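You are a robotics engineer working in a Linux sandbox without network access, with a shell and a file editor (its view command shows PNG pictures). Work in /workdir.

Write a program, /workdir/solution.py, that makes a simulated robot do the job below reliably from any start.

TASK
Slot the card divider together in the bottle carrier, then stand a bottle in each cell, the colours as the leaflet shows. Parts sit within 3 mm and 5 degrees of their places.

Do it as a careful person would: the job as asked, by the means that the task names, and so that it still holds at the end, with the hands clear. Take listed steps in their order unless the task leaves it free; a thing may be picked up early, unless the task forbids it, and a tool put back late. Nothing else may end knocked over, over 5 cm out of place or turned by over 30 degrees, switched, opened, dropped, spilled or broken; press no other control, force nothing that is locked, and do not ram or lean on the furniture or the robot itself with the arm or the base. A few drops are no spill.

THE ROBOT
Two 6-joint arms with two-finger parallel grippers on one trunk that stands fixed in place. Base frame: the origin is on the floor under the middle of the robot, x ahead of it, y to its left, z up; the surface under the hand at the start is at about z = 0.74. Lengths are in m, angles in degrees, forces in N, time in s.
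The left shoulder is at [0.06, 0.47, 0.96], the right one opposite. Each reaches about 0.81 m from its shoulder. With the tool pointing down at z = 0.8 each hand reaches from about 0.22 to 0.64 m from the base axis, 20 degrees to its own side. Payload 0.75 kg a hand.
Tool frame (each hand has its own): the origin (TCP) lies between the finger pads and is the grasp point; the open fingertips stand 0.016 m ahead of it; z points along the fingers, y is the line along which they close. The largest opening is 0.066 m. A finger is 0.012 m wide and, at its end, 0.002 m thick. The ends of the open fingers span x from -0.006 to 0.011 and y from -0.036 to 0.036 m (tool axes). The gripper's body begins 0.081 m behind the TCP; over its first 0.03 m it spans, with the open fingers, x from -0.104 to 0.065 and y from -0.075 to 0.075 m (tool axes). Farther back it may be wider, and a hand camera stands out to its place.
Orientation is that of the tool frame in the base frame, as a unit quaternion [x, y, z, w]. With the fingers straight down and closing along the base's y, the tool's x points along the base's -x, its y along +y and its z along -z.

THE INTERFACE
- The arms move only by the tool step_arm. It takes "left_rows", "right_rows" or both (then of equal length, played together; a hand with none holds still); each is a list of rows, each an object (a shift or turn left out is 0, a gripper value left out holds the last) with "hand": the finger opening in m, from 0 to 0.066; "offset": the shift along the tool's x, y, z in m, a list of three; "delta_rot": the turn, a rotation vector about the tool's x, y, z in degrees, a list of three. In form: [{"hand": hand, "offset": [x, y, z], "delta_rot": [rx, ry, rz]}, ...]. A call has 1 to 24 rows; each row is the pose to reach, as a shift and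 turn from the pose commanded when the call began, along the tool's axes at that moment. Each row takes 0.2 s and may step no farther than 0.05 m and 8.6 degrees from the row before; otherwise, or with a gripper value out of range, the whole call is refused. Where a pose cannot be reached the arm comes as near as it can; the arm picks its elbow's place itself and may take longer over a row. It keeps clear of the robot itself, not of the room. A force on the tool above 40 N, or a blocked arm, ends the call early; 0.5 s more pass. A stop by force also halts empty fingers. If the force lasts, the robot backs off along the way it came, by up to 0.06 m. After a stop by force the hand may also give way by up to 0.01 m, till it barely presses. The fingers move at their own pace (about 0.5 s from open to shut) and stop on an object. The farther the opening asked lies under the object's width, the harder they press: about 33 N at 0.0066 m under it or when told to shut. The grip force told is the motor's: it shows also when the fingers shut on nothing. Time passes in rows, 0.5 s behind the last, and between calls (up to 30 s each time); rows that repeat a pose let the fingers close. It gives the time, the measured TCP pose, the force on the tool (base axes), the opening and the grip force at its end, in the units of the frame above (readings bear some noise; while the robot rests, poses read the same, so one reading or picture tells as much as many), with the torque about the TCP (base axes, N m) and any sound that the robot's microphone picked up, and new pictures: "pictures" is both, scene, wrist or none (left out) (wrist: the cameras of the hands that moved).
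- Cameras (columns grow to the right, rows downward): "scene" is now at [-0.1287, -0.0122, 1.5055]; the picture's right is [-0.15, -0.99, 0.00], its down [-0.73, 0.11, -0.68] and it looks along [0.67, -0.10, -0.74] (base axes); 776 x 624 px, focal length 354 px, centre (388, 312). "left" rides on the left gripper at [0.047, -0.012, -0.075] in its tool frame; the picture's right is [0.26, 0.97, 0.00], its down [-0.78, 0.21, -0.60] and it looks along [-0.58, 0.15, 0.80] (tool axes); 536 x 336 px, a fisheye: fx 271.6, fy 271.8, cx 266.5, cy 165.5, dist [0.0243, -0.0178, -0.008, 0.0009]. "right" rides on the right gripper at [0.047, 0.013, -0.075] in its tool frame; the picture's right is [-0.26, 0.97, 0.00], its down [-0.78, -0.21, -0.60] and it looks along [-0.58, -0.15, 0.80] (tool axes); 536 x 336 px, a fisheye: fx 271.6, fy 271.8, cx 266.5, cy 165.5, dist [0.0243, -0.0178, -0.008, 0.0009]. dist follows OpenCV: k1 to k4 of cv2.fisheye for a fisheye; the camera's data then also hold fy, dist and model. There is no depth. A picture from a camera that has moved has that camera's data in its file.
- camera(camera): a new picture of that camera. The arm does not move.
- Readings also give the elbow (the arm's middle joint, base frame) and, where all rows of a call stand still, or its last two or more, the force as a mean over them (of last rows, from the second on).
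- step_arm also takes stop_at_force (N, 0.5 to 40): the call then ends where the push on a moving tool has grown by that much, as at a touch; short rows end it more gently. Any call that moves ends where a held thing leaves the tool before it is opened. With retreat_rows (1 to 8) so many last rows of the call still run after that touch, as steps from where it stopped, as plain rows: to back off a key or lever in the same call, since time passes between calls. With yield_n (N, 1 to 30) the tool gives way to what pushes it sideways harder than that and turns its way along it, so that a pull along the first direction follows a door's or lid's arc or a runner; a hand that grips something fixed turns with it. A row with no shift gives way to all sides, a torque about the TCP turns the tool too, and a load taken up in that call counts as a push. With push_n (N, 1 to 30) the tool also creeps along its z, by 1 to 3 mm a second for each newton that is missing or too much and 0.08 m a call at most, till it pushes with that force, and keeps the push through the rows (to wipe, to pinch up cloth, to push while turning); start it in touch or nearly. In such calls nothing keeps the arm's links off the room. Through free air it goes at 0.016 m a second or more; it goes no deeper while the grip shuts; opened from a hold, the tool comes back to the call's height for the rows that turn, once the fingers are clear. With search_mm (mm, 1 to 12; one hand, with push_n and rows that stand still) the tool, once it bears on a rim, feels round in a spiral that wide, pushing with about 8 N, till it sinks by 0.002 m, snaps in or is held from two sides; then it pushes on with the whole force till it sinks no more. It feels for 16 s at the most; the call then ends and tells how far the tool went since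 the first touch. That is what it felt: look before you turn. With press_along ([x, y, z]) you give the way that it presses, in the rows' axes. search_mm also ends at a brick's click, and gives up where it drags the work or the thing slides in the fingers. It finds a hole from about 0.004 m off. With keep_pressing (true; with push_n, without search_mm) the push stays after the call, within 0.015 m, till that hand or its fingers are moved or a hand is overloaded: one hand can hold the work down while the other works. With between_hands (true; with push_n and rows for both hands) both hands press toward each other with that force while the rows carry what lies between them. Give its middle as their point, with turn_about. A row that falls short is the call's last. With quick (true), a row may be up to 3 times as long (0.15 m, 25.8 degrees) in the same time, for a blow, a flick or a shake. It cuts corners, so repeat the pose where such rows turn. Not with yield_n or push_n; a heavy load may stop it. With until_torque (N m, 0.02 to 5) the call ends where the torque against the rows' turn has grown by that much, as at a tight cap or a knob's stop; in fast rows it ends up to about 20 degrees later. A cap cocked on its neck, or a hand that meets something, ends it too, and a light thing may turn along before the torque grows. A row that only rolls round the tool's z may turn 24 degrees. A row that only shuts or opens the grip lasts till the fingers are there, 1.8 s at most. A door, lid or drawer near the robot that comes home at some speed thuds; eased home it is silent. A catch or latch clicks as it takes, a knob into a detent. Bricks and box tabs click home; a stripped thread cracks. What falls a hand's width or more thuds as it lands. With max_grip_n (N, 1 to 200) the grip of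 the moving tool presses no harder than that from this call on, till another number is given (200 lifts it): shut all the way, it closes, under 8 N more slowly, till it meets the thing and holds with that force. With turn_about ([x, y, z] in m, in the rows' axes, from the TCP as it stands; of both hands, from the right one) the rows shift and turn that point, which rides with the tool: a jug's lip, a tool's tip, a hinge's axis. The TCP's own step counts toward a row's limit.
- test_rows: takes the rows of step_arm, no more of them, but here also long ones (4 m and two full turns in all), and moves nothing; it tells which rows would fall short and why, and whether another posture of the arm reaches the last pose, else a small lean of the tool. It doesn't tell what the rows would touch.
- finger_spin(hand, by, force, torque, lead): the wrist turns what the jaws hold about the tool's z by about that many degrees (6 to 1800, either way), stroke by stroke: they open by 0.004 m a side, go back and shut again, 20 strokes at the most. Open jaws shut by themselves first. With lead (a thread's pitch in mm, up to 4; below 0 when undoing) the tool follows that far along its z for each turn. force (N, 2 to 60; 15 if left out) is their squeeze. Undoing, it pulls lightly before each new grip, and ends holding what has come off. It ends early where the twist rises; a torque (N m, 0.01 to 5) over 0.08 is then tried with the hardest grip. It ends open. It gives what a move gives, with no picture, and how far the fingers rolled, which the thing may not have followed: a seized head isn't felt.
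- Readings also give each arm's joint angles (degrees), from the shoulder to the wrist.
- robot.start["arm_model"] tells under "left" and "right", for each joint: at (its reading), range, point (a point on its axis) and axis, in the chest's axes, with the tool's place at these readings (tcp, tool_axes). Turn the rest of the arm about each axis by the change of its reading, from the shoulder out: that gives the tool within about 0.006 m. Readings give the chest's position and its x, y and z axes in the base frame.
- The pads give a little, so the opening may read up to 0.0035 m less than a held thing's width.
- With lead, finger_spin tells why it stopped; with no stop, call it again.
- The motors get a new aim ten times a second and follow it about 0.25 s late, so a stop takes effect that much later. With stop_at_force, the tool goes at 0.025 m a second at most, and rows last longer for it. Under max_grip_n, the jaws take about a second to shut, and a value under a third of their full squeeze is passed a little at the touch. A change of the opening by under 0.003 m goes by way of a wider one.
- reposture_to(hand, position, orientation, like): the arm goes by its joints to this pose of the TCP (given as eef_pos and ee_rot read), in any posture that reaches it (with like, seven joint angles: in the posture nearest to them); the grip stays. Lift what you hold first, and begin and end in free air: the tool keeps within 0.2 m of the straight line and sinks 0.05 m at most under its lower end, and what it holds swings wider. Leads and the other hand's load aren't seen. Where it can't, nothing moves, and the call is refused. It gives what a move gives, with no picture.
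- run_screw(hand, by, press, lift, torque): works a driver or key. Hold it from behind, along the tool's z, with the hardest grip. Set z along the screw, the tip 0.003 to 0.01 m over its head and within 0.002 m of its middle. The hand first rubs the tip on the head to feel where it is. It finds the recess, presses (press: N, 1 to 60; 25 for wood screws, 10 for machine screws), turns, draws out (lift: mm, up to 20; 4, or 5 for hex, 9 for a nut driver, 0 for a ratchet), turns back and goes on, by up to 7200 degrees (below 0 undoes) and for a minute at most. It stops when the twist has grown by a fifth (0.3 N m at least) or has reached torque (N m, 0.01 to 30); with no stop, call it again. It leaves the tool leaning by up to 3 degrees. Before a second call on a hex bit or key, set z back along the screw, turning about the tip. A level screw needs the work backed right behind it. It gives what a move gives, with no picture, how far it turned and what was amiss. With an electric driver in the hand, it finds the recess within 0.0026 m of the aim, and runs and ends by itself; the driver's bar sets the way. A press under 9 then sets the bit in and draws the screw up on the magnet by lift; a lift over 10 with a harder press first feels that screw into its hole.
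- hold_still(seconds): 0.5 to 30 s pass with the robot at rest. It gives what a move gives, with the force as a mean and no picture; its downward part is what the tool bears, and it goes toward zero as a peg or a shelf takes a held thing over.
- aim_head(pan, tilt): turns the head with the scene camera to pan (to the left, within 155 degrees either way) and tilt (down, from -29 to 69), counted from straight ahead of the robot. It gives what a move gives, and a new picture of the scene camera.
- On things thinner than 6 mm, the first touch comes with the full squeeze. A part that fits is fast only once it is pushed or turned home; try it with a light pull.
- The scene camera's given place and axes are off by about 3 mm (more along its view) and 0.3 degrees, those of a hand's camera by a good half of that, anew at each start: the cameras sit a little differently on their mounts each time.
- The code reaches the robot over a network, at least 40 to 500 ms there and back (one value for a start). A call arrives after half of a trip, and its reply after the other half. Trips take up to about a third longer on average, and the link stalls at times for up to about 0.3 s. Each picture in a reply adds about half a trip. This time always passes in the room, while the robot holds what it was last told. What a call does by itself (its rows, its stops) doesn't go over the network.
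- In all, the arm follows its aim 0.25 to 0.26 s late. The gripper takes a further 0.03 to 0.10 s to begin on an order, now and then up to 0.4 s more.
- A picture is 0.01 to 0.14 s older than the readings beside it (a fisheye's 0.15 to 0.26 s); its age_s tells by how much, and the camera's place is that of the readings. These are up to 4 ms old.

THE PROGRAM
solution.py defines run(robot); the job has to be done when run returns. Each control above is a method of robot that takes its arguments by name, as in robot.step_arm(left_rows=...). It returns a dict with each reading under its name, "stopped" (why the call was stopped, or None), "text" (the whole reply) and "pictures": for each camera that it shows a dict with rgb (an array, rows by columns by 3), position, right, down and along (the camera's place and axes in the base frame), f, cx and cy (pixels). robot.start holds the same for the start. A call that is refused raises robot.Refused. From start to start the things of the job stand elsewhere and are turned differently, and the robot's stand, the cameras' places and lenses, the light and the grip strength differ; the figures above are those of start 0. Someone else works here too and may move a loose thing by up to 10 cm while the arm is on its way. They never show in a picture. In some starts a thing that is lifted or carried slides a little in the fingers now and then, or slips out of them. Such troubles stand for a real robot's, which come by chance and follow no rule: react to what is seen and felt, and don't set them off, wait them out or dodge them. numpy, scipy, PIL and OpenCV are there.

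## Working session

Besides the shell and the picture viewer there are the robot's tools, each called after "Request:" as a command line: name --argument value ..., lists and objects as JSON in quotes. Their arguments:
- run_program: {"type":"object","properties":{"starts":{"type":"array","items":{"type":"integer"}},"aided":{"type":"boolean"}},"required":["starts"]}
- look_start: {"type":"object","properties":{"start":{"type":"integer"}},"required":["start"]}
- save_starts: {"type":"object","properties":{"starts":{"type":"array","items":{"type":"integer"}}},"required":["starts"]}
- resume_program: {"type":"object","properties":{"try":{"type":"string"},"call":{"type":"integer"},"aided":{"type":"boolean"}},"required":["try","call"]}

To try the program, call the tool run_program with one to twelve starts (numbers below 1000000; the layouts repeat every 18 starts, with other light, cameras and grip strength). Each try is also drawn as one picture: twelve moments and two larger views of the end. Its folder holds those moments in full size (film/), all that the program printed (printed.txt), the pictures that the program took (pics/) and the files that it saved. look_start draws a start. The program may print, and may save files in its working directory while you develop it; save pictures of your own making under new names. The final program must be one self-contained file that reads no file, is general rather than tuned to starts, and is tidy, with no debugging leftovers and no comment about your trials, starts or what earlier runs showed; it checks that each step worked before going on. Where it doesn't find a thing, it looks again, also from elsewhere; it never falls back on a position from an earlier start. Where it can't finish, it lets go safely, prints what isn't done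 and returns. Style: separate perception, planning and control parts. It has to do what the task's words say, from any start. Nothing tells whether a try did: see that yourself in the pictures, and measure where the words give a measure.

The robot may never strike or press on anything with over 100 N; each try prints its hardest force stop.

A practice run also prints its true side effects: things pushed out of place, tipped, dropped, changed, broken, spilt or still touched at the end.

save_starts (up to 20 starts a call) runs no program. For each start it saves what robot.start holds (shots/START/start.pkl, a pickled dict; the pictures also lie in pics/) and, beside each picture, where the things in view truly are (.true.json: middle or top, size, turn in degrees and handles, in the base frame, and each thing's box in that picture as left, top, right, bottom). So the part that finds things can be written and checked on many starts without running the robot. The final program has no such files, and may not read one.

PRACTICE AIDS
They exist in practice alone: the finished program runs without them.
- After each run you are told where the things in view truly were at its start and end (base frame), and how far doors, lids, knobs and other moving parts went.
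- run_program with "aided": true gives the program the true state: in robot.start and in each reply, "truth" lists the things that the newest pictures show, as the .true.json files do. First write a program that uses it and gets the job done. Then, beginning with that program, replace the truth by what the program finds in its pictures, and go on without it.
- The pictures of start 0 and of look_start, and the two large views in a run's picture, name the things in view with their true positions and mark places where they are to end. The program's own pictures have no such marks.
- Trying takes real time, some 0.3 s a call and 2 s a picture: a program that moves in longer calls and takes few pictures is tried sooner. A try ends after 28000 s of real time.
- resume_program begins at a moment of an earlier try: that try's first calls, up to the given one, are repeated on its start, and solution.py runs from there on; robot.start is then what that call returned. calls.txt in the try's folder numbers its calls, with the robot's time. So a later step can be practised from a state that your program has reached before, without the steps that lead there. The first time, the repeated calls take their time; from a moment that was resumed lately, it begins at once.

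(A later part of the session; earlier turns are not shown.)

```bash
cd /workdir && cat src/e_plan.py
```

```text
# ======================================================================================================================
# Planning: clearance, routes and viewpoints
# ======================================================================================================================

WIDE_OPEN = 0.066
LONGEST_SPAN = 0.601
# The robot's own platform and the feet of its arms.
FURNITURE = [(pose([-0.13, 0, 0.785]), np.array([0.3, 0.7, 0.045]), 0),
             *((pose([0.06, y, 0.83]), np.full(3, 0.06), 0.06) for y in (-0.47, 0.47))]


def joined(balls):
    """One set of balls out of several, each for one posture or many."""
    return (np.concatenate([centres.reshape(-1, 3) for centres, _ in balls]),
            np.concatenate([np.broadcast_to(radii, centres.shape[:-1]).ravel() for centres, radii in balls]))


class Room:
    """What an arm has to keep clear of: the table (or a higher level), things and the other arm's balls."""

    def __init__(self, things, balls=None, level=TABLE):
        self.solids = FURNITURE + [solid for thing in things for solid in thing.solids()]
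        self.balls, self.level = balls, level

    def clearance(self, centres, radii):
        """The least gap of each set of balls, counted up to 5 cm."""
        points = centres.reshape(-1, 3)
        gaps = points[:, 2] - self.level
        for T, half, rounding in self.solids:
            near = (np.abs(points - T[:3, 3]) < np.abs(T[:3, :3]) @ half + 0.095).all(1)
            beyond = np.maximum(np.abs((points[near] - T[:3, 3]) @ T[:3, :3]) - half + [rounding, rounding, 0], 0)
            beside = np.maximum(np.hypot(beyond[:, 0], beyond[:, 1]) - rounding, 0)
            gaps[near] = np.minimum(gaps[near], np.hypot(beside, beyond[:, 2]))
        if self.balls is not None:
            distances, nearest = KDTree(self.balls[0]).query(points, 4)
            gaps = np.minimum(gaps, (distances - self.balls[1][nearest]).min(1))
        return np.minimum((gaps.reshape(centres.shape[:-1]) - radii).min(-1), 0.05)


def workable(chain, q):
    """Whether postures lie inside the joints' ranges, with neither elbow nor wrist straight or folded up."""
    margin = np.array([4, 1, 4, 4, 8, 4]) * DEG
    inside = ((q > chain.low + margin) & (q < chain.high - margin)).all(-1)
    wrist_bend = q[..., 4] + min(chain.errors[4], 0)
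    return inside & (q[..., 2] > 20 * DEG) & (q[..., 2] < 155 * DEG) & (wrist_bend > 9 * DEG)


def level_path(chain, stops):
    """A path through four stops on which the tool only turns as it must between the first and the last."""
    q = np.concatenate([np.linspace(a, b, 10) for a, b in zip(stops, stops[1:])])
    T, swing = chain.true_pose(q), rot(Z, q[:, 0])
    ends = Rotation.from_matrix((np.swapaxes(swing, 1, 2) @ T[:, :3, :3])[[0, -1]])
    R = swing @ Slerp([0, 1], ends)(np.clip((np.arange(30) - 10) / 9, 0, 1)).as_matrix()
    return chain.solve(pose(T[:, :3, 3] + (R - T[:, :3, :3])[:, :, 2] * chain.HAND, R))


def paced(chain, stops):
    """The path through the stops in rows of even length, shorter ones at both ends."""
    q = np.r_[[stops[0]], chain.divide(stops, 0.02, 5 * DEG)]
    T = chain.read_pose(q)
    D = inverse(T[:-1]) @ T[1:]
    length = np.r_[0, np.cumsum(np.max([np.linalg.norm(D[:, :3, 3], axis=1) / 0.028,
                                        Rotation.from_matrix(D[:, :3, :3]).magnitude() / (7 * DEG),
                                        np.abs(np.diff(q, axis=0)).max(1) / (10 * DEG)], axis=0) + 1e-9)]
    marks = np.cumsum(np.r_[0.35, 0.7, np.ones(max(int(length[-1]) - 1, 0)), 0.7, 0.35])
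    marks *= length[-1] / marks[-1]
    return np.transpose([np.interp(marks, length, column) for column in q.T])


def plan_route(chain, start, goal, tool_balls, room, upright=False, margin=0.015):
    """Rows from one posture to another, drawing the hand up and in on the way as far as needed; or None."""
    ends = room.clearance(*arm_balls(chain, np.array([start, goal]), tool_balls))
    for share, high in itertools.product((0, 0.15, 0.3, 0.5, 0.75, 1), ([5, 70], [-25, 110])):
        lifted = [q + share * np.r_[0, np.array(high) * DEG - q[1:3], 0, 0, 0] for q in (start, goal)]
        stops = np.array([start, *lifted, goal])
        if upright:
            stops = level_path(chain, stops)
            if not (np.abs(np.diff(stops, axis=0)) < 1).all() or (np.abs(stops[:, 3:]) > chain.high[3:] - DEG).any():
                continue
        path = paced(chain, stops)
        rows = np.arange(len(path))
        needed = np.minimum(np.minimum(ends[0] + 0.004 * rows, ends[1] + 0.004 * rows[::-1]) - 2 * MM, margin)
        if (room.clearance(*arm_balls(chain, path, tool_balls)) >= needed).all():
            return path
    return None


def parked(chain, q):
    """A posture beside the work, out of the scene camera's way."""
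    return np.r_[np.array([20 * np.sign(chain.shoulder[1]), -20, 108, 0, 88]) * DEG, np.clip(q[5], -2.7, 2.7)]


FROM_ABOVE = [(tilt, np.pi) for tilt in (25 * DEG, 37 * DEG, 50 * DEG, 62 * DEG)]
FROM_ASIDE = [(tilt, 0.0) for tilt in (-10 * DEG, 3 * DEG, 15 * DEG, 27 * DEG)]
ASKEW = [(tilt, roll) for tilt in (15 * DEG, 35 * DEG) for roll in (-np.pi / 2, np.pi / 2)]


def viewpoints(calibration, aim, distances, attitudes, room, margin):
    """Free postures in which the hand's camera looks at the aim, and the camera's poses in them."""
    chain, mount = calibration.chain, calibration.lens.mount
    azimuth, tilt, roll, distance = np.transpose(
        [(a, *b, c) for a in np.arange(24) * 15 * DEG for b in attitudes for c in distances])
    R = tool_rotation(azimuth, tilt, roll) @ mount[:3, :3]
    cameras = pose(aim - distance[:, None] * R[:, :, 2], R)
    q = chain.solve(cameras @ inverse(mount))
    free = workable(chain, q) & (q[:, 2] > 35 * DEG)
    free[free] = room.clearance(*arm_balls(chain, q[free], hand_balls(WIDE_OPEN))) >= margin
    return q[free], cameras[free]


def share_in_sight(lens, cameras, points, things=(), balls=None):
    """For each pose of a hand's camera the share of the points that it would show."""
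    shown = [lens.shows(lens.project(carry(inverse(T), points)), WIDE_OPEN) & ~hidden(T[:3, 3], points, things, balls)
             for T in cameras]
    return np.mean(shown, axis=1) if shown else np.zeros(0)


def travel(start, goals):
    return np.abs(goals - start).max(-1)


def rim_points(carrier):
    corners = carry(carrier.pose, patches(carrier)[0][0])
    return np.linspace(corners, np.roll(corners, 1, 0), 6, endpoint=False).reshape(-1, 3) + Z * MM


def plan_calibration_view(calibration, start, carrier, room):
    """The posture whose picture of the carrier tells most about the arm's errors; or None."""
    first = not calibration.sightings
    q, cameras = viewpoints(calibration, carrier.top, (0.3, 0.35) if first else (0.24, 0.3, 0.36),
                            FROM_ABOVE + FROM_ASIDE + ASKEW, room, 0.05 if first else 0.025)
    merit = 8 * share_in_sight(calibration.lens, cameras, rim_points(carrier)) - 0.7 * travel(start, q)
    if not first:
        merit += [np.linalg.slogdet(calibration.play(joints, []).spread)[1] for joints in q]
    merit -= 8 * (travel(start, q) < 10 * DEG)
    return q[merit.argmax()] if len(q) else None


def plan_overview(calibration, start, aim, carrier, room):
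    """A posture for a picture of the table round the aim, if possible with the carrier in it; or None."""
    q, cameras = viewpoints(calibration, aim, (0.3, 0.35), FROM_ABOVE + FROM_ASIDE[:1], room, 0.025)
    around = aim + np.r_[ring(0.08, 0)[::4], ring(0.17, 0)[::2]]
    merit = (2 * share_in_sight(calibration.lens, cameras, around) - 0.12 * travel(start, q)
             + share_in_sight(calibration.lens, cameras, rim_points(carrier)))
    return q[merit.argmax()] if len(q) else None


def plan_watch(calibration, start, thing, carrier, others, worker):
    """A posture from which the free hand sees a held thing over the carrier along the thing's y; or None."""
    x, _, z = SIZE[thing.kind] * [0.5, 0.5, 0.7]
    outline = carry(thing.pose, [[a * x, 0, b * z] for a in (-1, 1) for b in (0, 0.15, 0.3, 0.6, 1)] +
                    [[a * x, 0, 0] for a in (-0.5, 0, 0.5)])
    q, cameras = viewpoints(calibration, (2 * thing.pose[:3, 3] + carrier.top) / 3, (0.23, 0.28, 0.34), FROM_ASIDE,
                            Room(others, joined([worker])), 0.03)
    merit = np.abs(cameras[:, :3, 2] @ thing.pose[:3, 1]) - 0.15 * travel(start, q)
    merit -= 3 * np.linalg.norm(cameras[:, :3, 3] - thing.pose[:3, 3], axis=1)
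    if thing.kind == "bottle":
        # Glass shows best against the plain table, that is, from higher up.
        merit += 4 * np.minimum(unit(cameras[:, :3, 3] - thing.top)[:, 2], 0.3)
    best = np.argsort(-merit)[:70]
    in_the_way = (worker[0][len(worker[0]) // 2], worker[1])
    merit = merit[best] + sum(
        weight * share_in_sight(calibration.lens, cameras[best], points, things, in_the_way)
        for weight, points, things in ((2.5, outline, others), (1.5, rim_points(carrier), [*others, thing])))
    return q[best[merit.argmax()]] if len(q) else None


# ======================================================================================================================
# Planning: which hand takes a thing how, and by way of where
# ======================================================================================================================

RISES = np.array([0, 0.03, 0.06, 0.095, 0.125, 0.162])
TILTS = np.array([12, 20, 28, 35, 42, 48, 54, 59, 63, 67, 72]) * DEG
FINGERTIP = 0.016 * Z
# How far the fingers open round a thing: outside the carrier, in it, and where it lies.
OPENING_OUTSIDE = {"long": 0.022, "short": 0.022, "bottle": 0.036}
OPENING_INSIDE = {"long": 0.016, "short": 0.016, "bottle": 0.029}
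OPENING_FALLEN = {"long": 0.048, "short": 0.054, "bottle": 0.054}
OVER_CARD = 7 * MM


@dataclass(eq=False)
class Station:
    """How an arm stands at a thing: the thing's pose, the tool's in the thing's frame, the joints at each rise."""
    chain: Chain
    pose: np.ndarray
    grasp: np.ndarray
    joints: np.ndarray
    opening: float = 0.0
    cost: float = 0.0

    def swept(self, opening):
        return arm_balls(self.chain, self.joints, hand_balls(opening))


@dataclass
class Leg:
    """One hand's share in moving a thing."""
    start: Station
    end: Station
    cost: float


def raised(chain, T, rise):
    """Tool poses moved up, and toward the shoulder as far as reach demands; and that distance."""
    T = shifted(T, np.multiply.outer(rise, Z))
    wrist = chain.wrist_offset(T)
    allowed = np.sqrt(np.maximum(LONGEST_SPAN ** 2 - wrist[..., 2] ** 2, 0))
    pull = np.maximum(np.linalg.norm(wrist[..., :2], axis=-1) - allowed, 0)
    return shifted(T, -pull[..., None] * unit(wrist * [1, 1, 0])), pull


def grasps_for(kind):
    """Tool poses in the thing's frame, and their costs. For the sake of reach, a cap may be held nearer to the
    fingertips, and the long strip near its end or just pinched there."""
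    def fan(point, tilts, cost, setback=0.0):
        return pose(point, tool_rotation(0.0, tilts)) @ pose(-setback * Z), cost + ((tilts / DEG - 35) / 20) ** 2

    if kind == "bottle":
        fans = [fan([0, 0, 0.128], TILTS, 0), fan([0, 0, 0.128], TILTS[3:], 1.5, 0.008)]
    elif kind == "short":
        fans = [fan([-0.029, 0, 0.072], TILTS, 0)]
    else:
        fans = [fan([-0.025, 0, 0.072], TILTS, 0), fan([-0.075, 0, 0.072], TILTS[3:], 4),
                fan([-0.07, 0, 0.075], TILTS[:5], 4, FINGERTIP[2])]
    return tuple(map(np.concatenate, zip(*fans)))


def grasps_for_fallen(kind):
    """As grasps_for: round a bottle's body; or over the edge of a strip's tab, a fingertip before the slot."""
    leans, rolls = np.mgrid[-48:49:12, 0:181:180].reshape(2, -1) * DEG
    if kind == "bottle":
        holds = [([0, 0, height], 0.0, setback, 150 * setback + 30 * abs(height - 0.055))
                 for height in (0.025, 0.055, 0.075) for setback in (3 * MM, 10 * MM)]
    else:
        edge = STRIP_HEIGHT / 2 + np.sign(SLOTS[kind][0, 2] - STRIP_HEIGHT / 2) * (STRIP_HEIGHT / 2 + 3 * MM)
        beside = MM + OPENING_FALLEN[kind] / 2
        holds = [([side * (x + beside), -OVER_CARD, edge], np.pi / 2, FINGERTIP[2], 1 - x / PITCH)
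                 for x in SLOTS[kind][:, 0] if x >= 0 for side in (-1, 1)]
        leans = leans * 0.8
    return (np.concatenate([pose(point, tool_rotation(azimuth, np.pi / 2 + leans, rolls)) @ pose(-setback * Z)
                            for point, azimuth, setback, _ in holds]),
            np.concatenate([cost + (leans / DEG / 20) ** 2 for *_, cost in holds]))


def presses_on(kind):
    """As grasps_for: the fingertips just over a lying strip, at its middle or, for the sake of reach, near its edge."""
    x, z, azimuths, tilts = np.mgrid[-1:2, -1:2, 0:360:30, 10:71:15].reshape(4, -1)
    aside = np.c_[x, 0 * x, z] * (SIZE[kind] / 2 - 0.016)
    face = pose(aside + [0, -OVER_CARD, STRIP_HEIGHT / 2], rot(X, np.pi / 2))
    return (face @ pose(rotation=tool_rotation(azimuths * DEG, tilts * DEG)) @ pose(-FINGERTIP),
            (tilts / 30) ** 2 + 100 * np.linalg.norm(aside, axis=1))


def bite(kind, grasps):
    """How far the fingertips reach below the thing's top."""
    return SIZE[kind][2] - grasps[..., 2, 3] - grasps[..., 2, :3] @ FINGERTIP


def ways_round(kind, T):
    """The poses in which the thing looks the same."""
    turns = 36 if kind == "bottle" else 2
    return T @ pose(rotation=rot(Z, np.arange(turns) * 2 * np.pi / turns))


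def ways_to_take(thing):
    """As ways_round; a strip may also be taken by fingers that lean across it. These aim a little beyond the strip,
    since it pushes them back and would bind in its stand if it leaned with them."""
    poses = ways_round(thing.kind, thing.pose)
    if thing.kind == "bottle":
        return poses
    leans = np.r_[0, mirrored(np.arange(3, 19, 1.5)[:, None], 0).ravel()] * DEG
    hinge = Z * (STRIP_HEIGHT + 5 * MM)
    return (poses[:, None] @ pose(hinge, rot(X, leans)) @ pose(-hinge)).reshape(-1, 4, 4)


def find_stations(chain, kind, poses, choices, room, opening, straight, rises=RISES):
    """The best station for each grasp and each way that the wrist is rolled. The hand must be able to go straight
    up by `straight`, and the thing has to be clear of the room above that."""
    grasps, grasp_costs = choices
    T, pull = raised(chain, (poses[:, None] @ grasps)[:, :, None], rises)
    q = chain.solve(T)
    across = np.linalg.norm(poses[:, :3, 2] - poses[0, :3, 2], axis=1)
    wrench = np.outer(across, bite(kind, grasps))
    able = workable(chain, q).all(-1) & ~pull[..., rises <= straight].any(-1) & (wrench < 2.3 * MM)
    way, grasp = np.nonzero(able & (np.abs(np.diff(q, axis=-2)) < 1).all((-1, -2)))
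    q, pull = q[way, grasp], pull[way, grasp]
    gap = room.clearance(*arm_balls(chain, q, hand_balls(opening))).min(-1)
    for index in np.unique(grasp):
        load = arm_balls(chain, q[grasp == index][:, rises > straight], load_balls(kind, inverse(grasps[index])))
        drawn_in = pull[grasp == index][:, rises > straight] > 0
        gap[grasp == index] = np.minimum(gap[grasp == index],
                                         np.where(drawn_in, room.clearance(*load), 1).min(-1, initial=1))
    cost = (grasp_costs[grasp] + across[way] / DEG + 8 * wrench[way, grasp] / MM + np.exp((0.008 - gap) / 0.004)
            + np.exp((36 * DEG - q[:, rises <= straight, 2].min(-1)) / (8 * DEG)) + 10 * pull[:, -1]
            + np.exp((20 * DEG - q[..., 4].min(-1)) / (8 * DEG)) + np.exp((q[:, 0, 1] - 66 * DEG) / (2 * DEG))
            + np.exp((np.abs(q[..., 5]).max(-1) - 168 * DEG) / (5 * DEG)) + 0.2 * np.abs(np.pi - np.abs(q[:, 0, 5])))
    return {(grasp[k], q[k, 0, 5] > 0): Station(chain, poses[way[k]], grasps[grasp[k]], q[k], opening, cost[k])
            for k in np.argsort(-cost) if gap[k] > 3 * MM}


def all_legs(starts, ends):
    """The pairs of stations with one grasp, the cheapest first."""
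    return sorted((Leg(a, b, a.cost + b.cost + 0.2 * travel(a.joints[-1], b.joints[-1]))
                   for (grasp, _), a in starts.items() for (other_grasp, _), b in ends.items() if grasp == other_grasp),
                  key=lambda leg: leg.cost)


def best_leg(kind, starts, ends):
    """The cheapest leg or None; a bottle is not swung round to the wrist's other roll."""
    return next((leg for leg in all_legs(starts, ends)
                 if kind != "bottle" or leg.start.joints[0, 5] * leg.end.joints[0, 5] > 0), None)


def total(legs):
    return sum(leg.cost + 2.5 for leg in legs) if legs and all(legs) else np.inf


def plan_move(chains, thing, goal, others, spots=(), held=None):
    """The legs that bring the thing to the goal, or None. Between two legs a strip goes from hand to hand and a
    bottle stands on one of the spots. `held` is the station of a hand that has the thing already."""
    if thing.fallen:
        rescue = plan_rescue(chains, thing, others, held)
        onward = rescue and plan_move(chains, replace(thing, fallen=False), goal, others, spots, rescue[1].start)
        return onward and [rescue[0], *onward]
    kind, room, choices = thing.kind, Room(others), grasps_for(thing.kind)
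    if held:
        choices = np.r_[choices[0], [held.grasp]], np.r_[choices[1], 0]

    def stations(poses):
        inside = overlaps(Thing(kind, poses[0]), [other for other in others if other.kind == "carrier"])
        opening, straight = (OPENING_INSIDE[kind], RISES[3]) if inside else (OPENING_OUTSIDE[kind], RISES[1])
        return {chain: {key: station for key, station
                        in find_stations(chain, kind, poses, choices, room, opening, straight).items()
                        if not inside or kind == "bottle" or bite(kind, station.grasp) > 0.012} for chain in chains}

    def legs(starts, ends):
        return [best_leg(kind, starts[chain], ends[chain]) for chain in starts]

    starts = ({held.chain: {(len(choices[0]) - 1, held.joints[0, 5] > 0): held}} if held
              else stations(ways_to_take(thing)))
    if not any(starts.values()):
        return None
    ends = stations(ways_round(kind, goal))
    plans = [[leg] for leg in legs(starts, ends)]
    if min(map(total, plans)) > 6 and any(ends.values()):
        if kind == "bottle":
            vias = [stations(ways_round(kind, spot)) for spot in spots]
        else:
            vias = [{chain: meeting(chain, kind, choices, room, x, y) for chain in chains}
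                    for x in (0.34, 0.42) for y in (-0.05, 0.05)]
        plans += [[first, second] for via in vias for first in legs(starts, via) for second in legs(via, ends)
                  if first and second and (kind == "bottle" or first.end.chain is not second.start.chain)]
    best = min(plans, key=total)
    return best if total(best) < np.inf else None


def meeting(chain, kind, choices, room, x, y):
    """Stations at a strip that is held up across the table, each hand keeping to its own end."""
    T = on_table(x, y, -np.sign(chain.shoulder[1]) * np.pi / 2, RISES[-1] + 0.01)
    stations = find_stations(chain, kind, T[None], choices, room, OPENING_OUTSIDE[kind], 1.0, RISES[:3])
    return {key: station for key, station in stations.items() if carry(station.grasp, -0.1 * Z)[0] < -0.078}


def plan_rescue(chains, thing, others, held=None):
    """The legs by which one hand picks up a fallen part and holds it upright for the other to take; or None."""
    kind, room, opening, plans = thing.kind, Room(others), OPENING_FALLEN[thing.kind], []
    choices = (held.grasp[None], np.zeros(1)) if held else grasps_for_fallen(kind)
    for giver, taker in itertools.permutations(chains, 2):
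        if held:
            starts = {(0, True): held} if held.chain is giver else {}
        else:
            starts = find_stations(giver, kind, ways_round(kind, thing.pose), choices, room, opening, RISES[1])
        # The giving hand points toward the other arm's side, so that the arms do not cross.
        yaws = -np.sign(giver.shoulder[1]) * np.arange(30, 91, 15) * DEG - heading(choices[0][0, :3, 2])
        for x, height in itertools.product((0.36, 0.46), (0.2, 0.3)) if starts else ():
            ends = find_stations(giver, kind, on_table(x, 0, yaws, height), choices, room, opening, 1.0, RISES[:3])
            for leg in all_legs(starts, ends)[:4]:
                beside = Room(others, arm_balls(giver, leg.end.joints[0], hand_balls(opening)))
                takings = find_stations(taker, kind, ways_round(kind, leg.end.pose), grasps_for(kind), beside,
                                        OPENING_OUTSIDE[kind], 1.0, RISES[:3])
                plans += [[leg, Leg(taking, taking, taking.cost)] for taking in takings.values()]
    return min(plans, key=total, default=None)


def slides(strip, others):
    """The poses to which a lying strip can slide without running into anything; first those that are near, have room
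    round them and lie toward the robot."""
    normal = strip.pose[:3, 1] * np.copysign(1, strip.pose[2, 1])
    sinking = Z * (TABLE + SIZE[strip.kind][1] / 2 - strip.middle[2])
    flattening = unit(np.cross(normal, Z)) * np.arccos(min(normal[2], 1))
    balls, rated = load_balls(strip.kind, np.eye(4)), []
    for length, azimuth in itertools.product((0.05, 0.08, 0.12, 0.17, 0.23), np.arange(24) * 15 * DEG):
        twist = np.r_[rot(Z, azimuth) @ X * length + sinking, flattening]
        poses = [twisted(strip.pose, share * twist, strip.middle) for share in np.linspace(0, 1, 12)]
        centres = np.array([carry(T, balls[:, :3]) for T in poses])
        gaps = np.transpose([Room([other], level=0).clearance(centres, balls[:, 3]) for other in others])
        in_area = ((centres[-1, :, :2] > WORK_AREA[0]) & (centres[-1, :, :2] < WORK_AREA[1])).all()
        if in_area and gaps[-1].min() > 0 and (gaps > np.minimum(gaps[0], 0) - MM).all():
            rated.append((length + twist[0] / 2 - 3 * min(gaps[-1].min(), 0.03), poses[-1]))
    return [T for _, T in sorted(rated, key=lambda pair: pair[0])]


def plan_drag(chains, strip, others):
    """The leg by which a hand draws a lying strip over the table to where it can be picked up; or None."""
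    def stations(chain, T):
        return find_stations(chain, strip.kind, ways_round(strip.kind, T), presses_on(strip.kind), Room(others),
                             OPENING_INSIDE[strip.kind], RISES[1])

    starts = {chain: stations(chain, strip.pose) for chain in chains}
    for goal in slides(strip, others) if any(starts.values()) else ():
        legs = [leg for chain in chains if starts[chain] for leg in all_legs(starts[chain], stations(chain, goal))]
        if legs and total(plan_rescue(chains, replace(strip, pose=goal), others)) < 20:
            return min(legs, key=lambda leg: leg.cost)
    return None


def free_spots(things):
    """Places on the table with room round a bottle, those that both arms reach best first."""
    spots = np.mgrid[0.27:0.66:0.03, -0.54:0.4:0.03, TABLE:TABLE + 1].reshape(3, -1).T
    column = spots[:, None] + np.outer([0, 0.06, 0.12], Z)
    spots = spots[Room(things, level=0).clearance(column, np.array([0.01, 0.035, 0.035])) > 0.03]
    return [pose(spot) for spot in spots[np.argsort(np.hypot(spots[:, 0] - 0.06, np.abs(spots[:, 1]) + 0.47))]]


def spread_out(spots, count):
    return [thing.pose for thing in apart([Thing("bottle", spot) for spot in spots], 0.07)[:count]]


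def plan_filling(chains, table, place, parts, relays, without=()):
    """The one of the parts for a place, and its legs. Of like parts, one farther left goes to a place farther left."""
    parts = sorted((part for part in parts if place.takes(part)), key=lambda part: part.pose[1, 3])
    if place.kind == "bottle" and any(other.colour == place.colour and other.offset[0, 3] > place.offset[0, 3]
                                      for other in table.open_places):
        parts.reverse()
    options = []
    for rank, part in enumerate(parts):
        legs = plan_move(chains, part, table.in_carrier(place.offset), table.things(part, *without), relays)
        options.append((total(legs) + 4 * rank, part, legs))
        if options[-1][0] < 4 * rank + 8:
            break
    return min(options, key=lambda option: option[0], default=(0, None, None))[1:]


def plan_aside(chains, table, thing, spots, held=None):
    """The legs that put a thing down well away from the carrier and the strips, or None. What a hand holds already
    may have to go nearer to them."""
    busy, others = [table.carrier, *table.stands], table.things(thing)
    spots = [spot for spot in spots
             if flat_distance(spot, thing.pose) > 0.05 and has_room(replace(thing, pose=spot), others, 0)]
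    for least, most in [(0.26, np.inf), (0.2, 0.26), (0.0, 0.2)][:3 if held else 1]:
        zone = [spot for spot in spots if least < min(flat_distance(spot, other.pose) for other in busy) <= most]
        legs = min((plan_move(chains, thing, spot, others, held=held) for spot in spread_out(zone, 5)),
                   key=total, default=None)
        if legs:
            return legs
    return None


def walled_in_later(chains, table):
    """The loose bottles that will be much harder to get at once the carrier is full."""
    def cost(bottle, others):
        found = [find_stations(chain, "bottle", ways_to_take(bottle), grasps_for("bottle"), Room(others),
                               OPENING_OUTSIDE["bottle"], RISES[1]) for chain in chains]
        return min((station.cost for stations in found for station in stations.values()), default=np.inf)

    bottles = table.standing_bottles
    full = table.things(*bottles) + [Thing("bottle", table.in_carrier(cell.offset)) for cell in table.cells]
    return [bottle for bottle in bottles if cost(bottle, full) > cost(bottle, table.things(bottle)) + 5]


def plan_step(chains, table, spots, load=None, held=None):
    """The thing to move next, its place (None for a bottle that is only put aside) and its legs; or None.
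    What a hand holds comes first, then a fallen bottle, what stands amiss in the carrier or would get walled in."""
    place, relays = table.open_places[0], spread_out(spots, 6)
    for part in [load] if load else table.loose:
        legs = part.fallen and part.kind == "bottle" and plan_rescue(chains, part, table.things(part), held)
        if legs:
            return part, None, legs
    urgent = [load] if load else [part for part in table.loose if overlaps(part, [table.carrier])]
    for first in urgent or (walled_in_later(chains, table) if place.kind == "bottle" else []):
        legs = place.takes(first) and plan_move(chains, first, table.in_carrier(place.offset), table.things(first),
                                                relays, held)
        if legs:
            return first, place, legs
        legs = first.kind == "bottle" and plan_aside(chains, table, first, spots, held)
        if legs:
            return first, None, legs
    if load:
        return None
    part, legs = plan_filling(chains, table, place, urgent or table.loose, relays)
    if total(legs) > 8:
        bottles = table.standing_bottles
        free_part, free_legs = plan_filling(chains, table, place, urgent or table.loose, relays, bottles)
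        if total(free_legs) < total(legs) - 5:
            swept = joined([station.swept(station.opening) for leg in free_legs for station in (leg.start, leg.end)])
            gaps = {bottle: Room([bottle], level=0).clearance(*swept) for bottle in bottles if bottle is not free_part}
            for bottle in sorted((bottle for bottle in gaps if gaps[bottle] < 0.01), key=gaps.get):
                aside = plan_aside(chains, table, bottle, spots)
                if aside:
                    return bottle, None, aside
    return (part, place, legs) if legs else None
```

```bash
cd /workdir; cat dev/build.sh; ls dev dev/x; ls runs | tail -30
```

```text
#!/bin/bash
# build.sh [extra dev files]: development build; build.sh final: the plain program
cd /workdir
if [ "$1" = final ]; then cat src/*.py > solution.py; else cat src/*.py dev/wrap.py "$@" > solution.py; fi
python3 -c "import ast;ast.parse(open('solution.py').read())" && wc -l solution.py
dev:
a.png
b.png
bench.py
bench_hook.py
build.sh
c.png
c1.py
c2.py
c3.py
c4.py
c5.py
c6.py
cal0.pkl
cand.pkl
cases.pkl
ctl.pkl
ctl.py
dry.py
dry0.txt
dry1.txt
dry10.txt
dry11.txt
dry12.txt
dry13.txt
dry14.txt
dry15.txt
dry16.txt
dry17.txt
dry2.txt
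dry3.txt
dry4.txt
dry5.txt
dry6.txt
dry7.txt
dry8.txt
dry9.txt
dryA.out
dryB.out
e1.py
ed.py
endpics.py
ends.png
ends.py
f1.py
f2.py
f3.py
f4.py
f5.py
g1.py
hull.py
k0.py
lib.py
ls7.py
lt.py
m0.png
m1.png
m2.png
m205.png
mont.py
p1.py
p2.py
p3.py
p4.py
p5.py
p6.py
p7.py
p8.py
poses3.pkl
r1.py
r10.py
r11.py
r12.py
r13.py
r14.py
r15.py
r16.py
r2.py
r3.py
r4.py
r5.py
r6.py
r7.py
r8.py
r9.py
replay.py
res.pkl
s1.py
s2.py
s3.py
s4.py
s5.py
s6.py
s7.py
s8.py
s9.py
score.py
sf.py
sl.py
sv.py
t1.py
t10.py
t101.png
t2.py
t3.py
t4.py
t5.py
t6.py
t7.py
t8.py
t9.py
tile.py
v0.py
v1.py
v2.py
v3.py
wrap.py
x

dev/x:
base.py
drop.py
e1.py
e2.py
e3.py
few.py
long.py
moved.py
r205.py
rescue.py
resumed.py
scatter.py
strips.py
027_start300
027_start302
027_start303
027_start304
027_start305
027_start306
027_start307
028_start310
028_start311
028_start312
028_start313
028_start314
028_start315
029_start313
029_start314
029_start315
029_start316
029_start317
030_start106
030_start109
030_start205
030_start208
030_start314
030_start316
030_start320
030_start321
030_start322
030_start323
030_start324
030_start325
```

```bash
cd /workdir && cat dev/wrap.py dev/x/moved.py; head -c 1500 runs/030_start316/trace.txt; diff -r /tmp/src_022 src | head -300 | grep -n "" | wc -l
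```

```text
# ---------------------------------------------------------------- development tracing (never in the final file)
import pickle as _pk, time as _tm, traceback as _tb, builtins as _bi
np.set_printoptions(precision=1, suppress=True, linewidth=220)
_U = np.r_[[MM] * 3, [DEG] * 3]
class _D: f = None; n = 0; t = 0; log = []; truth = []; last = {}; job = None; fresh = []
def say(*a): _bi.print(f"[{_D.n} {_D.t:.0f}s]", *a, file=_D.f, flush=True)
def print(*a): _bi.print(*a); say("!!", *a)
class _Rec:
    def __init__(s, r): s.r, s.start, s.Refused = r, r.start, r.Refused
    def __getattr__(s, name):
        def call(**k):
            try: o = getattr(s.r, name)(**k)
            except s.Refused as e: _D.log.append((name, k, str(e))); raise
            _D.n += 1; _D.t = o.get("t") or _D.t
            if name == "hold_still": _D.fresh = []
            if o.get("truth") and o.get("pictures"): _D.truth = o["truth"]; _D.fresh += [t for t in o["truth"] if t not in _D.fresh]
            if "left_eef_pos" in o: _D.last = o
            _D.log.append((name, k, dict(o, pictures={c: {a: b for a, b in p.items() if a != "rgb"} for c, p in (o.get("pictures") or {}).items()})))
            if o.get("stopped") or "sound" in o["text"]: say("STOP/SOUND", o.get("stopped"), [l for l in o["text"].split("\n") if "sound" in l])
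            return {a: b for a, b in o.items() if a != "truth"}
        return call
_KIND = {"long divider strip": "long", "short divider strip": "short", "miniature bottle": "bottle", "bottle carrier": "carrier"}
def _true(t, pool=None):
    m = carry(t.pose, Z * SIZE[t.kind][2] / 2); c = [x for x in (pool or _D.fresh) if _KIND.get(x["name"]) == t.kind]
    if not c: return None, None
    x = min(c, key=lambda x: np.linalg.norm(m - x["centre"])); return x, m - x["centre"]
def _err(t, pool=None):
    car = _D.job.table.carrier; x, e = _true(t, pool); cx, ce = _true(car, pool)
    if ce is not None: _D.off = ce
    if x is None: return ""
    if t is car: return f"true{x['centre'][:2]}{x['yaw']:.0f} off{e / MM}"
    return f"err{(e - getattr(_D, 'off', 0)) / MM} lean {lean(t.pose) / DEG:.1f}/{x['tilt']}"
def _wrap(owner, name, after=None, before=None):
    f = owner[name] if isinstance(owner, dict) else getattr(owner, name)
    def g(*a, **k):
        b = before(*a, **k) if before else None
        r = f(*a, **k)
        if after: after(r, b, *a, **k)
        return r
    owner.__setitem__(name, g) if isinstance(owner, dict) else setattr(owner, name, g)
def _loc(r, b, views, things, plays, others, sought):
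    say("  look", r, " | ".join(f"{t.name} {[round(float(support([v], t, others)), 2) for v in views]} {_err(t)}" for t in things),
        "moved", *[twist_between(T, p.members[0].pose, p.pivot) / _U for T, p in zip(b, plays)])
_wrap(globals(), "locate", _loc, lambda v, t, plays, o, s: [p.members[0].pose for p in plays])
def _fol(r, b, arm, path, opening=None):
    T = arm.chain.true_pose(path[-1])
    say("    mv", arm.side[0], len(path), T[:3, 3] / MM, "e", twist_between(T, arm.pose, T[:3, 3]) / _U, "F", _D.last[arm.side + "_wrist_force"], "q", (arm.q / DEG).round())
_wrap(Arm, "follow", _fol)
_wrap(Arm, "grip", lambda r, b, arm, o: say("    grip", arm.side[0], o, arm.opening, "e", twist_between(b, arm.pose, b[:3, 3]) / _U, "F", _D.last[arm.side + "_wrist_force"]), lambda arm, o: arm.pose)
def _ps(r, b, *a):
    say("PLAN %.1fs" % (_tm.process_time() - b), r and (r[0].name, r[0].pose[:3, 3] / MM, r[1] and r[1].name, [(l.start.chain.side, round(np.arccos(-l.start.grasp[2, 2]) / DEG), round(float(l.cost), 1)) for l in r[2]]))
_wrap(globals(), "plan_step", _ps, lambda *a: _tm.process_time())
def _fp(r, b, table, views, scene):
    pool = [t for e in _D.log[-90:] if isinstance(e[2], dict) for t in e[2].get("truth") or []]
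    say("PARTS %.1fs" % (_tm.process_time() - b), len(views))
    for t in table.loose: say("   ", t.name, t.pose[:2, 3] / MM, _err(t, pool))
_wrap(Table, "take_stock", _fp, lambda *a: _tm.process_time())
_wrap(globals(), "read_leaflet", lambda r, b, *a: say("LEAFLET", r))
_wrap(Insertion, "release", lambda r, b, ins: say("SEAT", ins.part.name, ins.place.name, "%.1f" % (ins.table.misfit(ins.part, ins.place) / MM), (ins.part.pose[:3, 3] - ins.table.in_carrier(ins.place.offset)[:3, 3]) / MM, _err(ins.part)))
_wrap(globals(), "find_swing", lambda r, b, v, t, *a: b is not t.pose and say("  SWIVEL", twist_between(b, t.pose, t.top) / _U, _err(t)), lambda v, t, *a: t.pose)
_wrap(Insertion, "miss", lambda r, b, *a: say("      miss", *(r / MM)))
_wrap(Insertion, "lower", lambda r, b, ins, *a: _D.n - b > 1 and say("RETRIES", ins.part.kind, _D.n - b - 1, round(a[-1][2, 3] / MM)), lambda *a: _D.n)
_wrap(Job, "__init__", lambda r, b, job, robot: setattr(_D, "job", job))
_run = run
def run(robot, out="trace.txt", log="log.pkl"):
    _D.f = open(out, "w"); _D.log = []; _D.n = 0; _D.fresh = robot.start.get("truth") or []
    try: _run(_Rec(robot))
    except Exception: print("CRASH", _tb.format_exc()[-900:])
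    finally:
        say("END cpu", _tm.process_time())
        if log: _pk.dump((robot.start, _D.log), open(log, "wb"))
_wrap(globals(), "plan_drag", lambda r, b, c, s, o: say("DRAG %.1fs" % (_tm.process_time() - b), s.middle / MM, "normal", s.pose[:3, 1], r and (r.start.chain.side, replace(s, pose=r.end.pose).middle / MM, r.cost)), lambda *a: _tm.process_time())
# dev only: shifts the believed place of a part before the arm sets out, as if someone had moved the part
class _Mv: n = Counter(); rng = None
_ps0 = plan_step
def plan_step(chains, table, spots, load=None, held=None):
    r = _ps0(chains, table, spots, load, held)
    if _Mv.rng is None: _Mv.rng = np.random.default_rng(int(abs(table.carrier.pose[0, 3]) * 1e7))
    if not r or load or getattr(r[0], "faked", False): return r
    t = r[0]; _Mv.n[t.kind] += 1
    if _Mv.n[t.kind] not in ((1, 3, 5) if t.kind == "bottle" else (1, 2, 3) if t.kind == "short" else (1,)): return r
    group = [t] + [s for s in table.stands if flat_distance(s.pose, t.pose) < .01]; old = [g.pose for g in group]; left = 6
    for _ in range(200):
        d = rot(Z, _Mv.rng.uniform(0, 6.3)) @ X * _Mv.rng.uniform(0.012, 0.1)
        if not has_room(replace(t, pose=shifted(t.pose, d)), table.things(*group), -0.012): continue
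        for g in group: g.pose = shifted(g.pose, d)
        r2 = _ps0(chains, table, spots, load, held)
        if r2 and r2[0] is t: print("FAKE MOVE", t.name, -d / MM); return r2
        for g, T in zip(group, old): g.pose = T
        left -= 1
        if not left: break
    return r
_work0 = Job.work
def _work(job):
    class _Next(BaseException): pass
    def nxt(r, b, *a):
        if job.table.places[3].part and any(a.load for a in job.rig.arms): raise _Next
    _wrap(Job, "step", nxt)
    try: _work0(job)
    except _Next: print("DIVIDER OK")
Job.work = _work
[3 7s]     mv l 24 [ 311.   561.4 1073.5] e [ 1.8 -0.8  0.8  0.1 -0.1 -0.2] F [2.2, 0.7, 1.1] q [ 20. -20. 108.   0.  88. -56.]
[4 12s]     mv r 18 [ 311.  -561.4 1073.5] e [ 0.5 -0.3  0.2 -0.4  0.  -0.1] F [2.8, -1.0, 1.5] q [-20. -20. 108.  -0.  88.  50.]
[7 22s]     mv r 22 [ 538.2  -96.1 1000. ] e [-1.  -0.3 -1.6 -0.3 -0.1  0.2] F [-4.7, -2.4, -0.2] q [ 27.  30.  73.  47.  50. 110.]
[9 23s]   look True carrier [0.99] true[0.515, -0.05]-90 off[2.9 6.5 0.5] | mat [0.98]  moved [ 4.6  7.9  4.4  1.2 -0.3 -3.4]
[11 31s]     mv r 31 [ 324.4 -158.1  947.7] e [ 0.6  0.3  0.7  0.1 -0.1 -0.1] F [2.1, 2.5, -0.6] q [ 65.   9. 108. -39.  66.   6.]
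[13 33s]   look True carrier [0.9] true[0.515, -0.05]-90 off[2.9 6.5 0.5] | mat [0.97]  moved [-5.2 -1.7 -1.1 -0.2  1.   0.5]
[14 37s]     mv r 14 [ 399.   -22.7 1038.8] e [-1.1  0.3  0.1 -0.1  0.1  0.1] F [-2.1, -7.2, -1.7] q [ 70.  49.  36. -63. 105. -91.]
[16 38s]   look True carrier [0.99] true[0.515, -0.05]-90 off[2.9 6.5 0.5] | mat [0.98]  moved [ 0.5 -0.2  1.5  0.3 -0.  -0.1]
[17 42s]     mv r 16 [ 532.5 -257.3  961.5] e [ 1.2 -0.5  0.9 -0.3 -0.  -0.5] F [6.8, 2.7, 1.4] q [ 18.  34.  60.  14.  88. -90.]
[19 43s]   look True carrier [0.92] true[0.515, -0.05]-90 off[2.9 6.5 0.5] | mat [0.96]  moved [ 0.5 -2.5 -1.8 -0.2 -0.2  0. ]
[20 46s]     mv r 9 [ 407.7 -238.   948.2] e [-0.2  1.6  0.5  0.3 -0.  -0. ] F [2.7, 2.5, 0.0] q [ 39.  -1. 121. -29.  34. -46.]
[22 48s]   look True carrier [0.89] true[0.515, -0.05]-90 off[2.9 6.5 0.5] | mat 240
```

```bash
cd /workdir && cat src/b_shapes.py; cat dev/ed.py; cat dev/ends.py; cat dev/endpics.py
```

```text
@dataclass(eq=False)
class Thing:
    """A part counts as fallen from when it is found lying till a hand has it by its top again."""
    kind: str
    pose: np.ndarray
    colour: str = ""
    fallen: bool = False

    @property
    def name(self):
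        return f"{self.colour} {self.kind}{' strip' * (self.kind in STRIPS)}".strip()

    @property
    def top(self):
        return carry(self.pose, Z * SIZE[self.kind][2])

    @property
    def middle(self):
        return (self.pose[:3, 3] + self.top) / 2

    @property
    def lies(self):
        return lean(self.pose) > 35 * DEG

    @property
    def stands_on_table(self):
        return not self.lies and abs(self.pose[2, 3] - TABLE) < MM

    def solids(self):
        """Blocks that make up the thing: (pose of the middle, half sizes, rounding of the upright edges)."""
        x, y, z = SIZE[self.kind] / 2
        if self.kind == "carrier":
            blocks = [([s * (x - WALL / 2), 0, z], [WALL / 2, y, z], 0) for s in (-1, 1)]
            blocks += [([0, s * (y - WALL / 2), z], [x, WALL / 2, z], 0) for s in (-1, 1)]
        elif self.kind == "bottle":
            blocks = [([0, 0, 0.05], [x, y, 0.05], x), ([0, 0, z], [CAP_RADIUS, CAP_RADIUS, z], CAP_RADIUS)]
        else:
            blocks = [([0, 0, z], [x, y, z], 0)]
        return [(self.pose @ pose(middle), np.array(half), rounding) for middle, half, rounding in blocks]


def mirrored(rows, axis):
    """The rows together with their mirror images."""
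    rows = np.array(rows, float)
    return np.r_[rows, rows * np.where(np.arange(rows.shape[1]) == axis, -1, 1)]


# Balls (x, y, z, radius) in the tool frame that cover one shut finger and the rest of the hand.
FINGER_BALLS = mirrored([[3, 1, 12, 3.5], [5, 3, 3, 5], [8, 6, -8, 7], [11, 9, -20, 9], [14, 12, -34, 12],
                         [17, 15, -52, 16], [17, 20, -72, 18]], 0) * MM
HAND_BALLS = np.r_[mirrored(mirrored([[14, 20, -93, 22], [14, 57, -93, 22]], 0), 1),
                   [[-85, 0, -113, 30], [-45, 0, -105, 22], [52, 0, -88, 22], [0, 0, -130, 36], [0, 0, -165, 36]]] * MM


def hand_balls(opening):
    return np.r_[mirrored(FINGER_BALLS + [0, opening / 2, 0, 0], 1), HAND_BALLS]


def load_balls(kind, in_hand):
    """Balls that cover a thing which has the given pose in the tool frame."""
    if kind == "bottle":
        centres, radius = np.outer([0.018, 0.04, 0.062, 0.084], Z), BOTTLE_RADIUS + 2 * MM
    else:
        length, radius = SIZE[kind][0], 0.012
        along = np.linspace(0.008 - length / 2, length / 2 - 0.008, round(length / 0.02))
        centres = [[x, 0, z] for x in along for z in (0.008, 0.04, 0.074)]
    return np.c_[carry(in_hand, centres), np.full(len(centres), radius)]


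def arm_balls(chain, q, tool_balls):
    """Centres (for one posture or many) and radii of the tool's balls and of those along the arm's links."""
    elbow, wrist, R = chain.links(chain.true_joints(q))
    tcp = wrist + R[5][..., 2] * chain.HAND
    tool = tcp[..., None, :] + tool_balls[:, :3] @ np.swapaxes(R[5], -1, -2)
    share = np.linspace(0, 1, 7)[:-1, None]
    links = [a[..., None, :] + share * (b - a)[..., None, :] for a, b in ((wrist, elbow), (elbow, chain.shoulder))]
    return np.concatenate([tool, *links], -2) + chain.errors[12:15], np.r_[tool_balls[:, 3], np.full(12, 0.042)]
def sub(f,a,b):
    import glob;f=glob.glob('/workdir/src/'+f+'*.py')[0] if len(f)==1 else f
    s=open(f).read();assert s.count(a)==1,(f,s.count(a),a);open(f,'w').write(s.replace(a,b))
def block(f,a,z,b):
    """replace from the start of a up to (not including) z"""
    import glob;f=glob.glob('/workdir/src/'+f+'*.py')[0] if len(f)==1 else f
    s=open(f).read();assert s.count(a)==1,(f,s.count(a),a);i=s.index(a);j=s.index(z,i+1) if z else len(s);open(f,'w').write(s[:i]+b+s[j:])
"""ends.py FILE: lines 'start: x y of long, 3 shorts, 8 bottles (mm)'; misfits against the frame that the strips give"""
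import sys,numpy as np
from scipy.optimize import least_squares
np.set_printoptions(precision=1,suppress=True,linewidth=200)
for l in open(sys.argv[1]):
    n,r=l.split(':');v=np.array(r.split(),float);yaw=v[0];P=v[1:].reshape(-1,2)
    def local(c):
        a=np.radians(c[2]);return (P-c[:2])@np.array([[np.cos(a),-np.sin(a)],[np.sin(a),np.cos(a)]])
    def res(c):
        p=local(c)[:4];return np.r_[(p-np.round(p/50)*50).ravel(),(c[2]-yaw)*1.5]
    c=least_squares(res,[*P[0],0]).x;p=local(c)
    s=np.linalg.norm(p[:4]-np.round(p[:4]/50)*50,axis=1);k=np.floor(p[4:]/50);b=np.linalg.norm(p[4:]-(k+.5)*50,axis=1)
    print(n,'frame',c,'strips max %.1f'%s.max(),'cells',len({tuple(x) for x in k}),'bottles',b,'max %.1f'%b.max())
import sys,glob,cv2,numpy as np
ims=[]
for r in sorted(glob.glob(f'/workdir/runs/{sys.argv[1]}_*')):
    im=cv2.imread(sorted(glob.glob(r+'/film/*.png'))[-1]);h,w=im.shape[:2]
    c=cv2.resize(im[int(.25*h):int(.59*h),int(.22*w):int(.62*w)],(500,340),interpolation=cv2.INTER_CUBIC);cv2.putText(c,r[-3:],(5,20),0,.7,(0,0,255),2);ims.append(c)
while len(ims)%3:ims.append(ims[0]*0)
cv2.imwrite('/workdir/dev/ends.png',np.vstack([np.hstack(ims[i:i+3]) for i in range(0,len(ims),3)]))
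```

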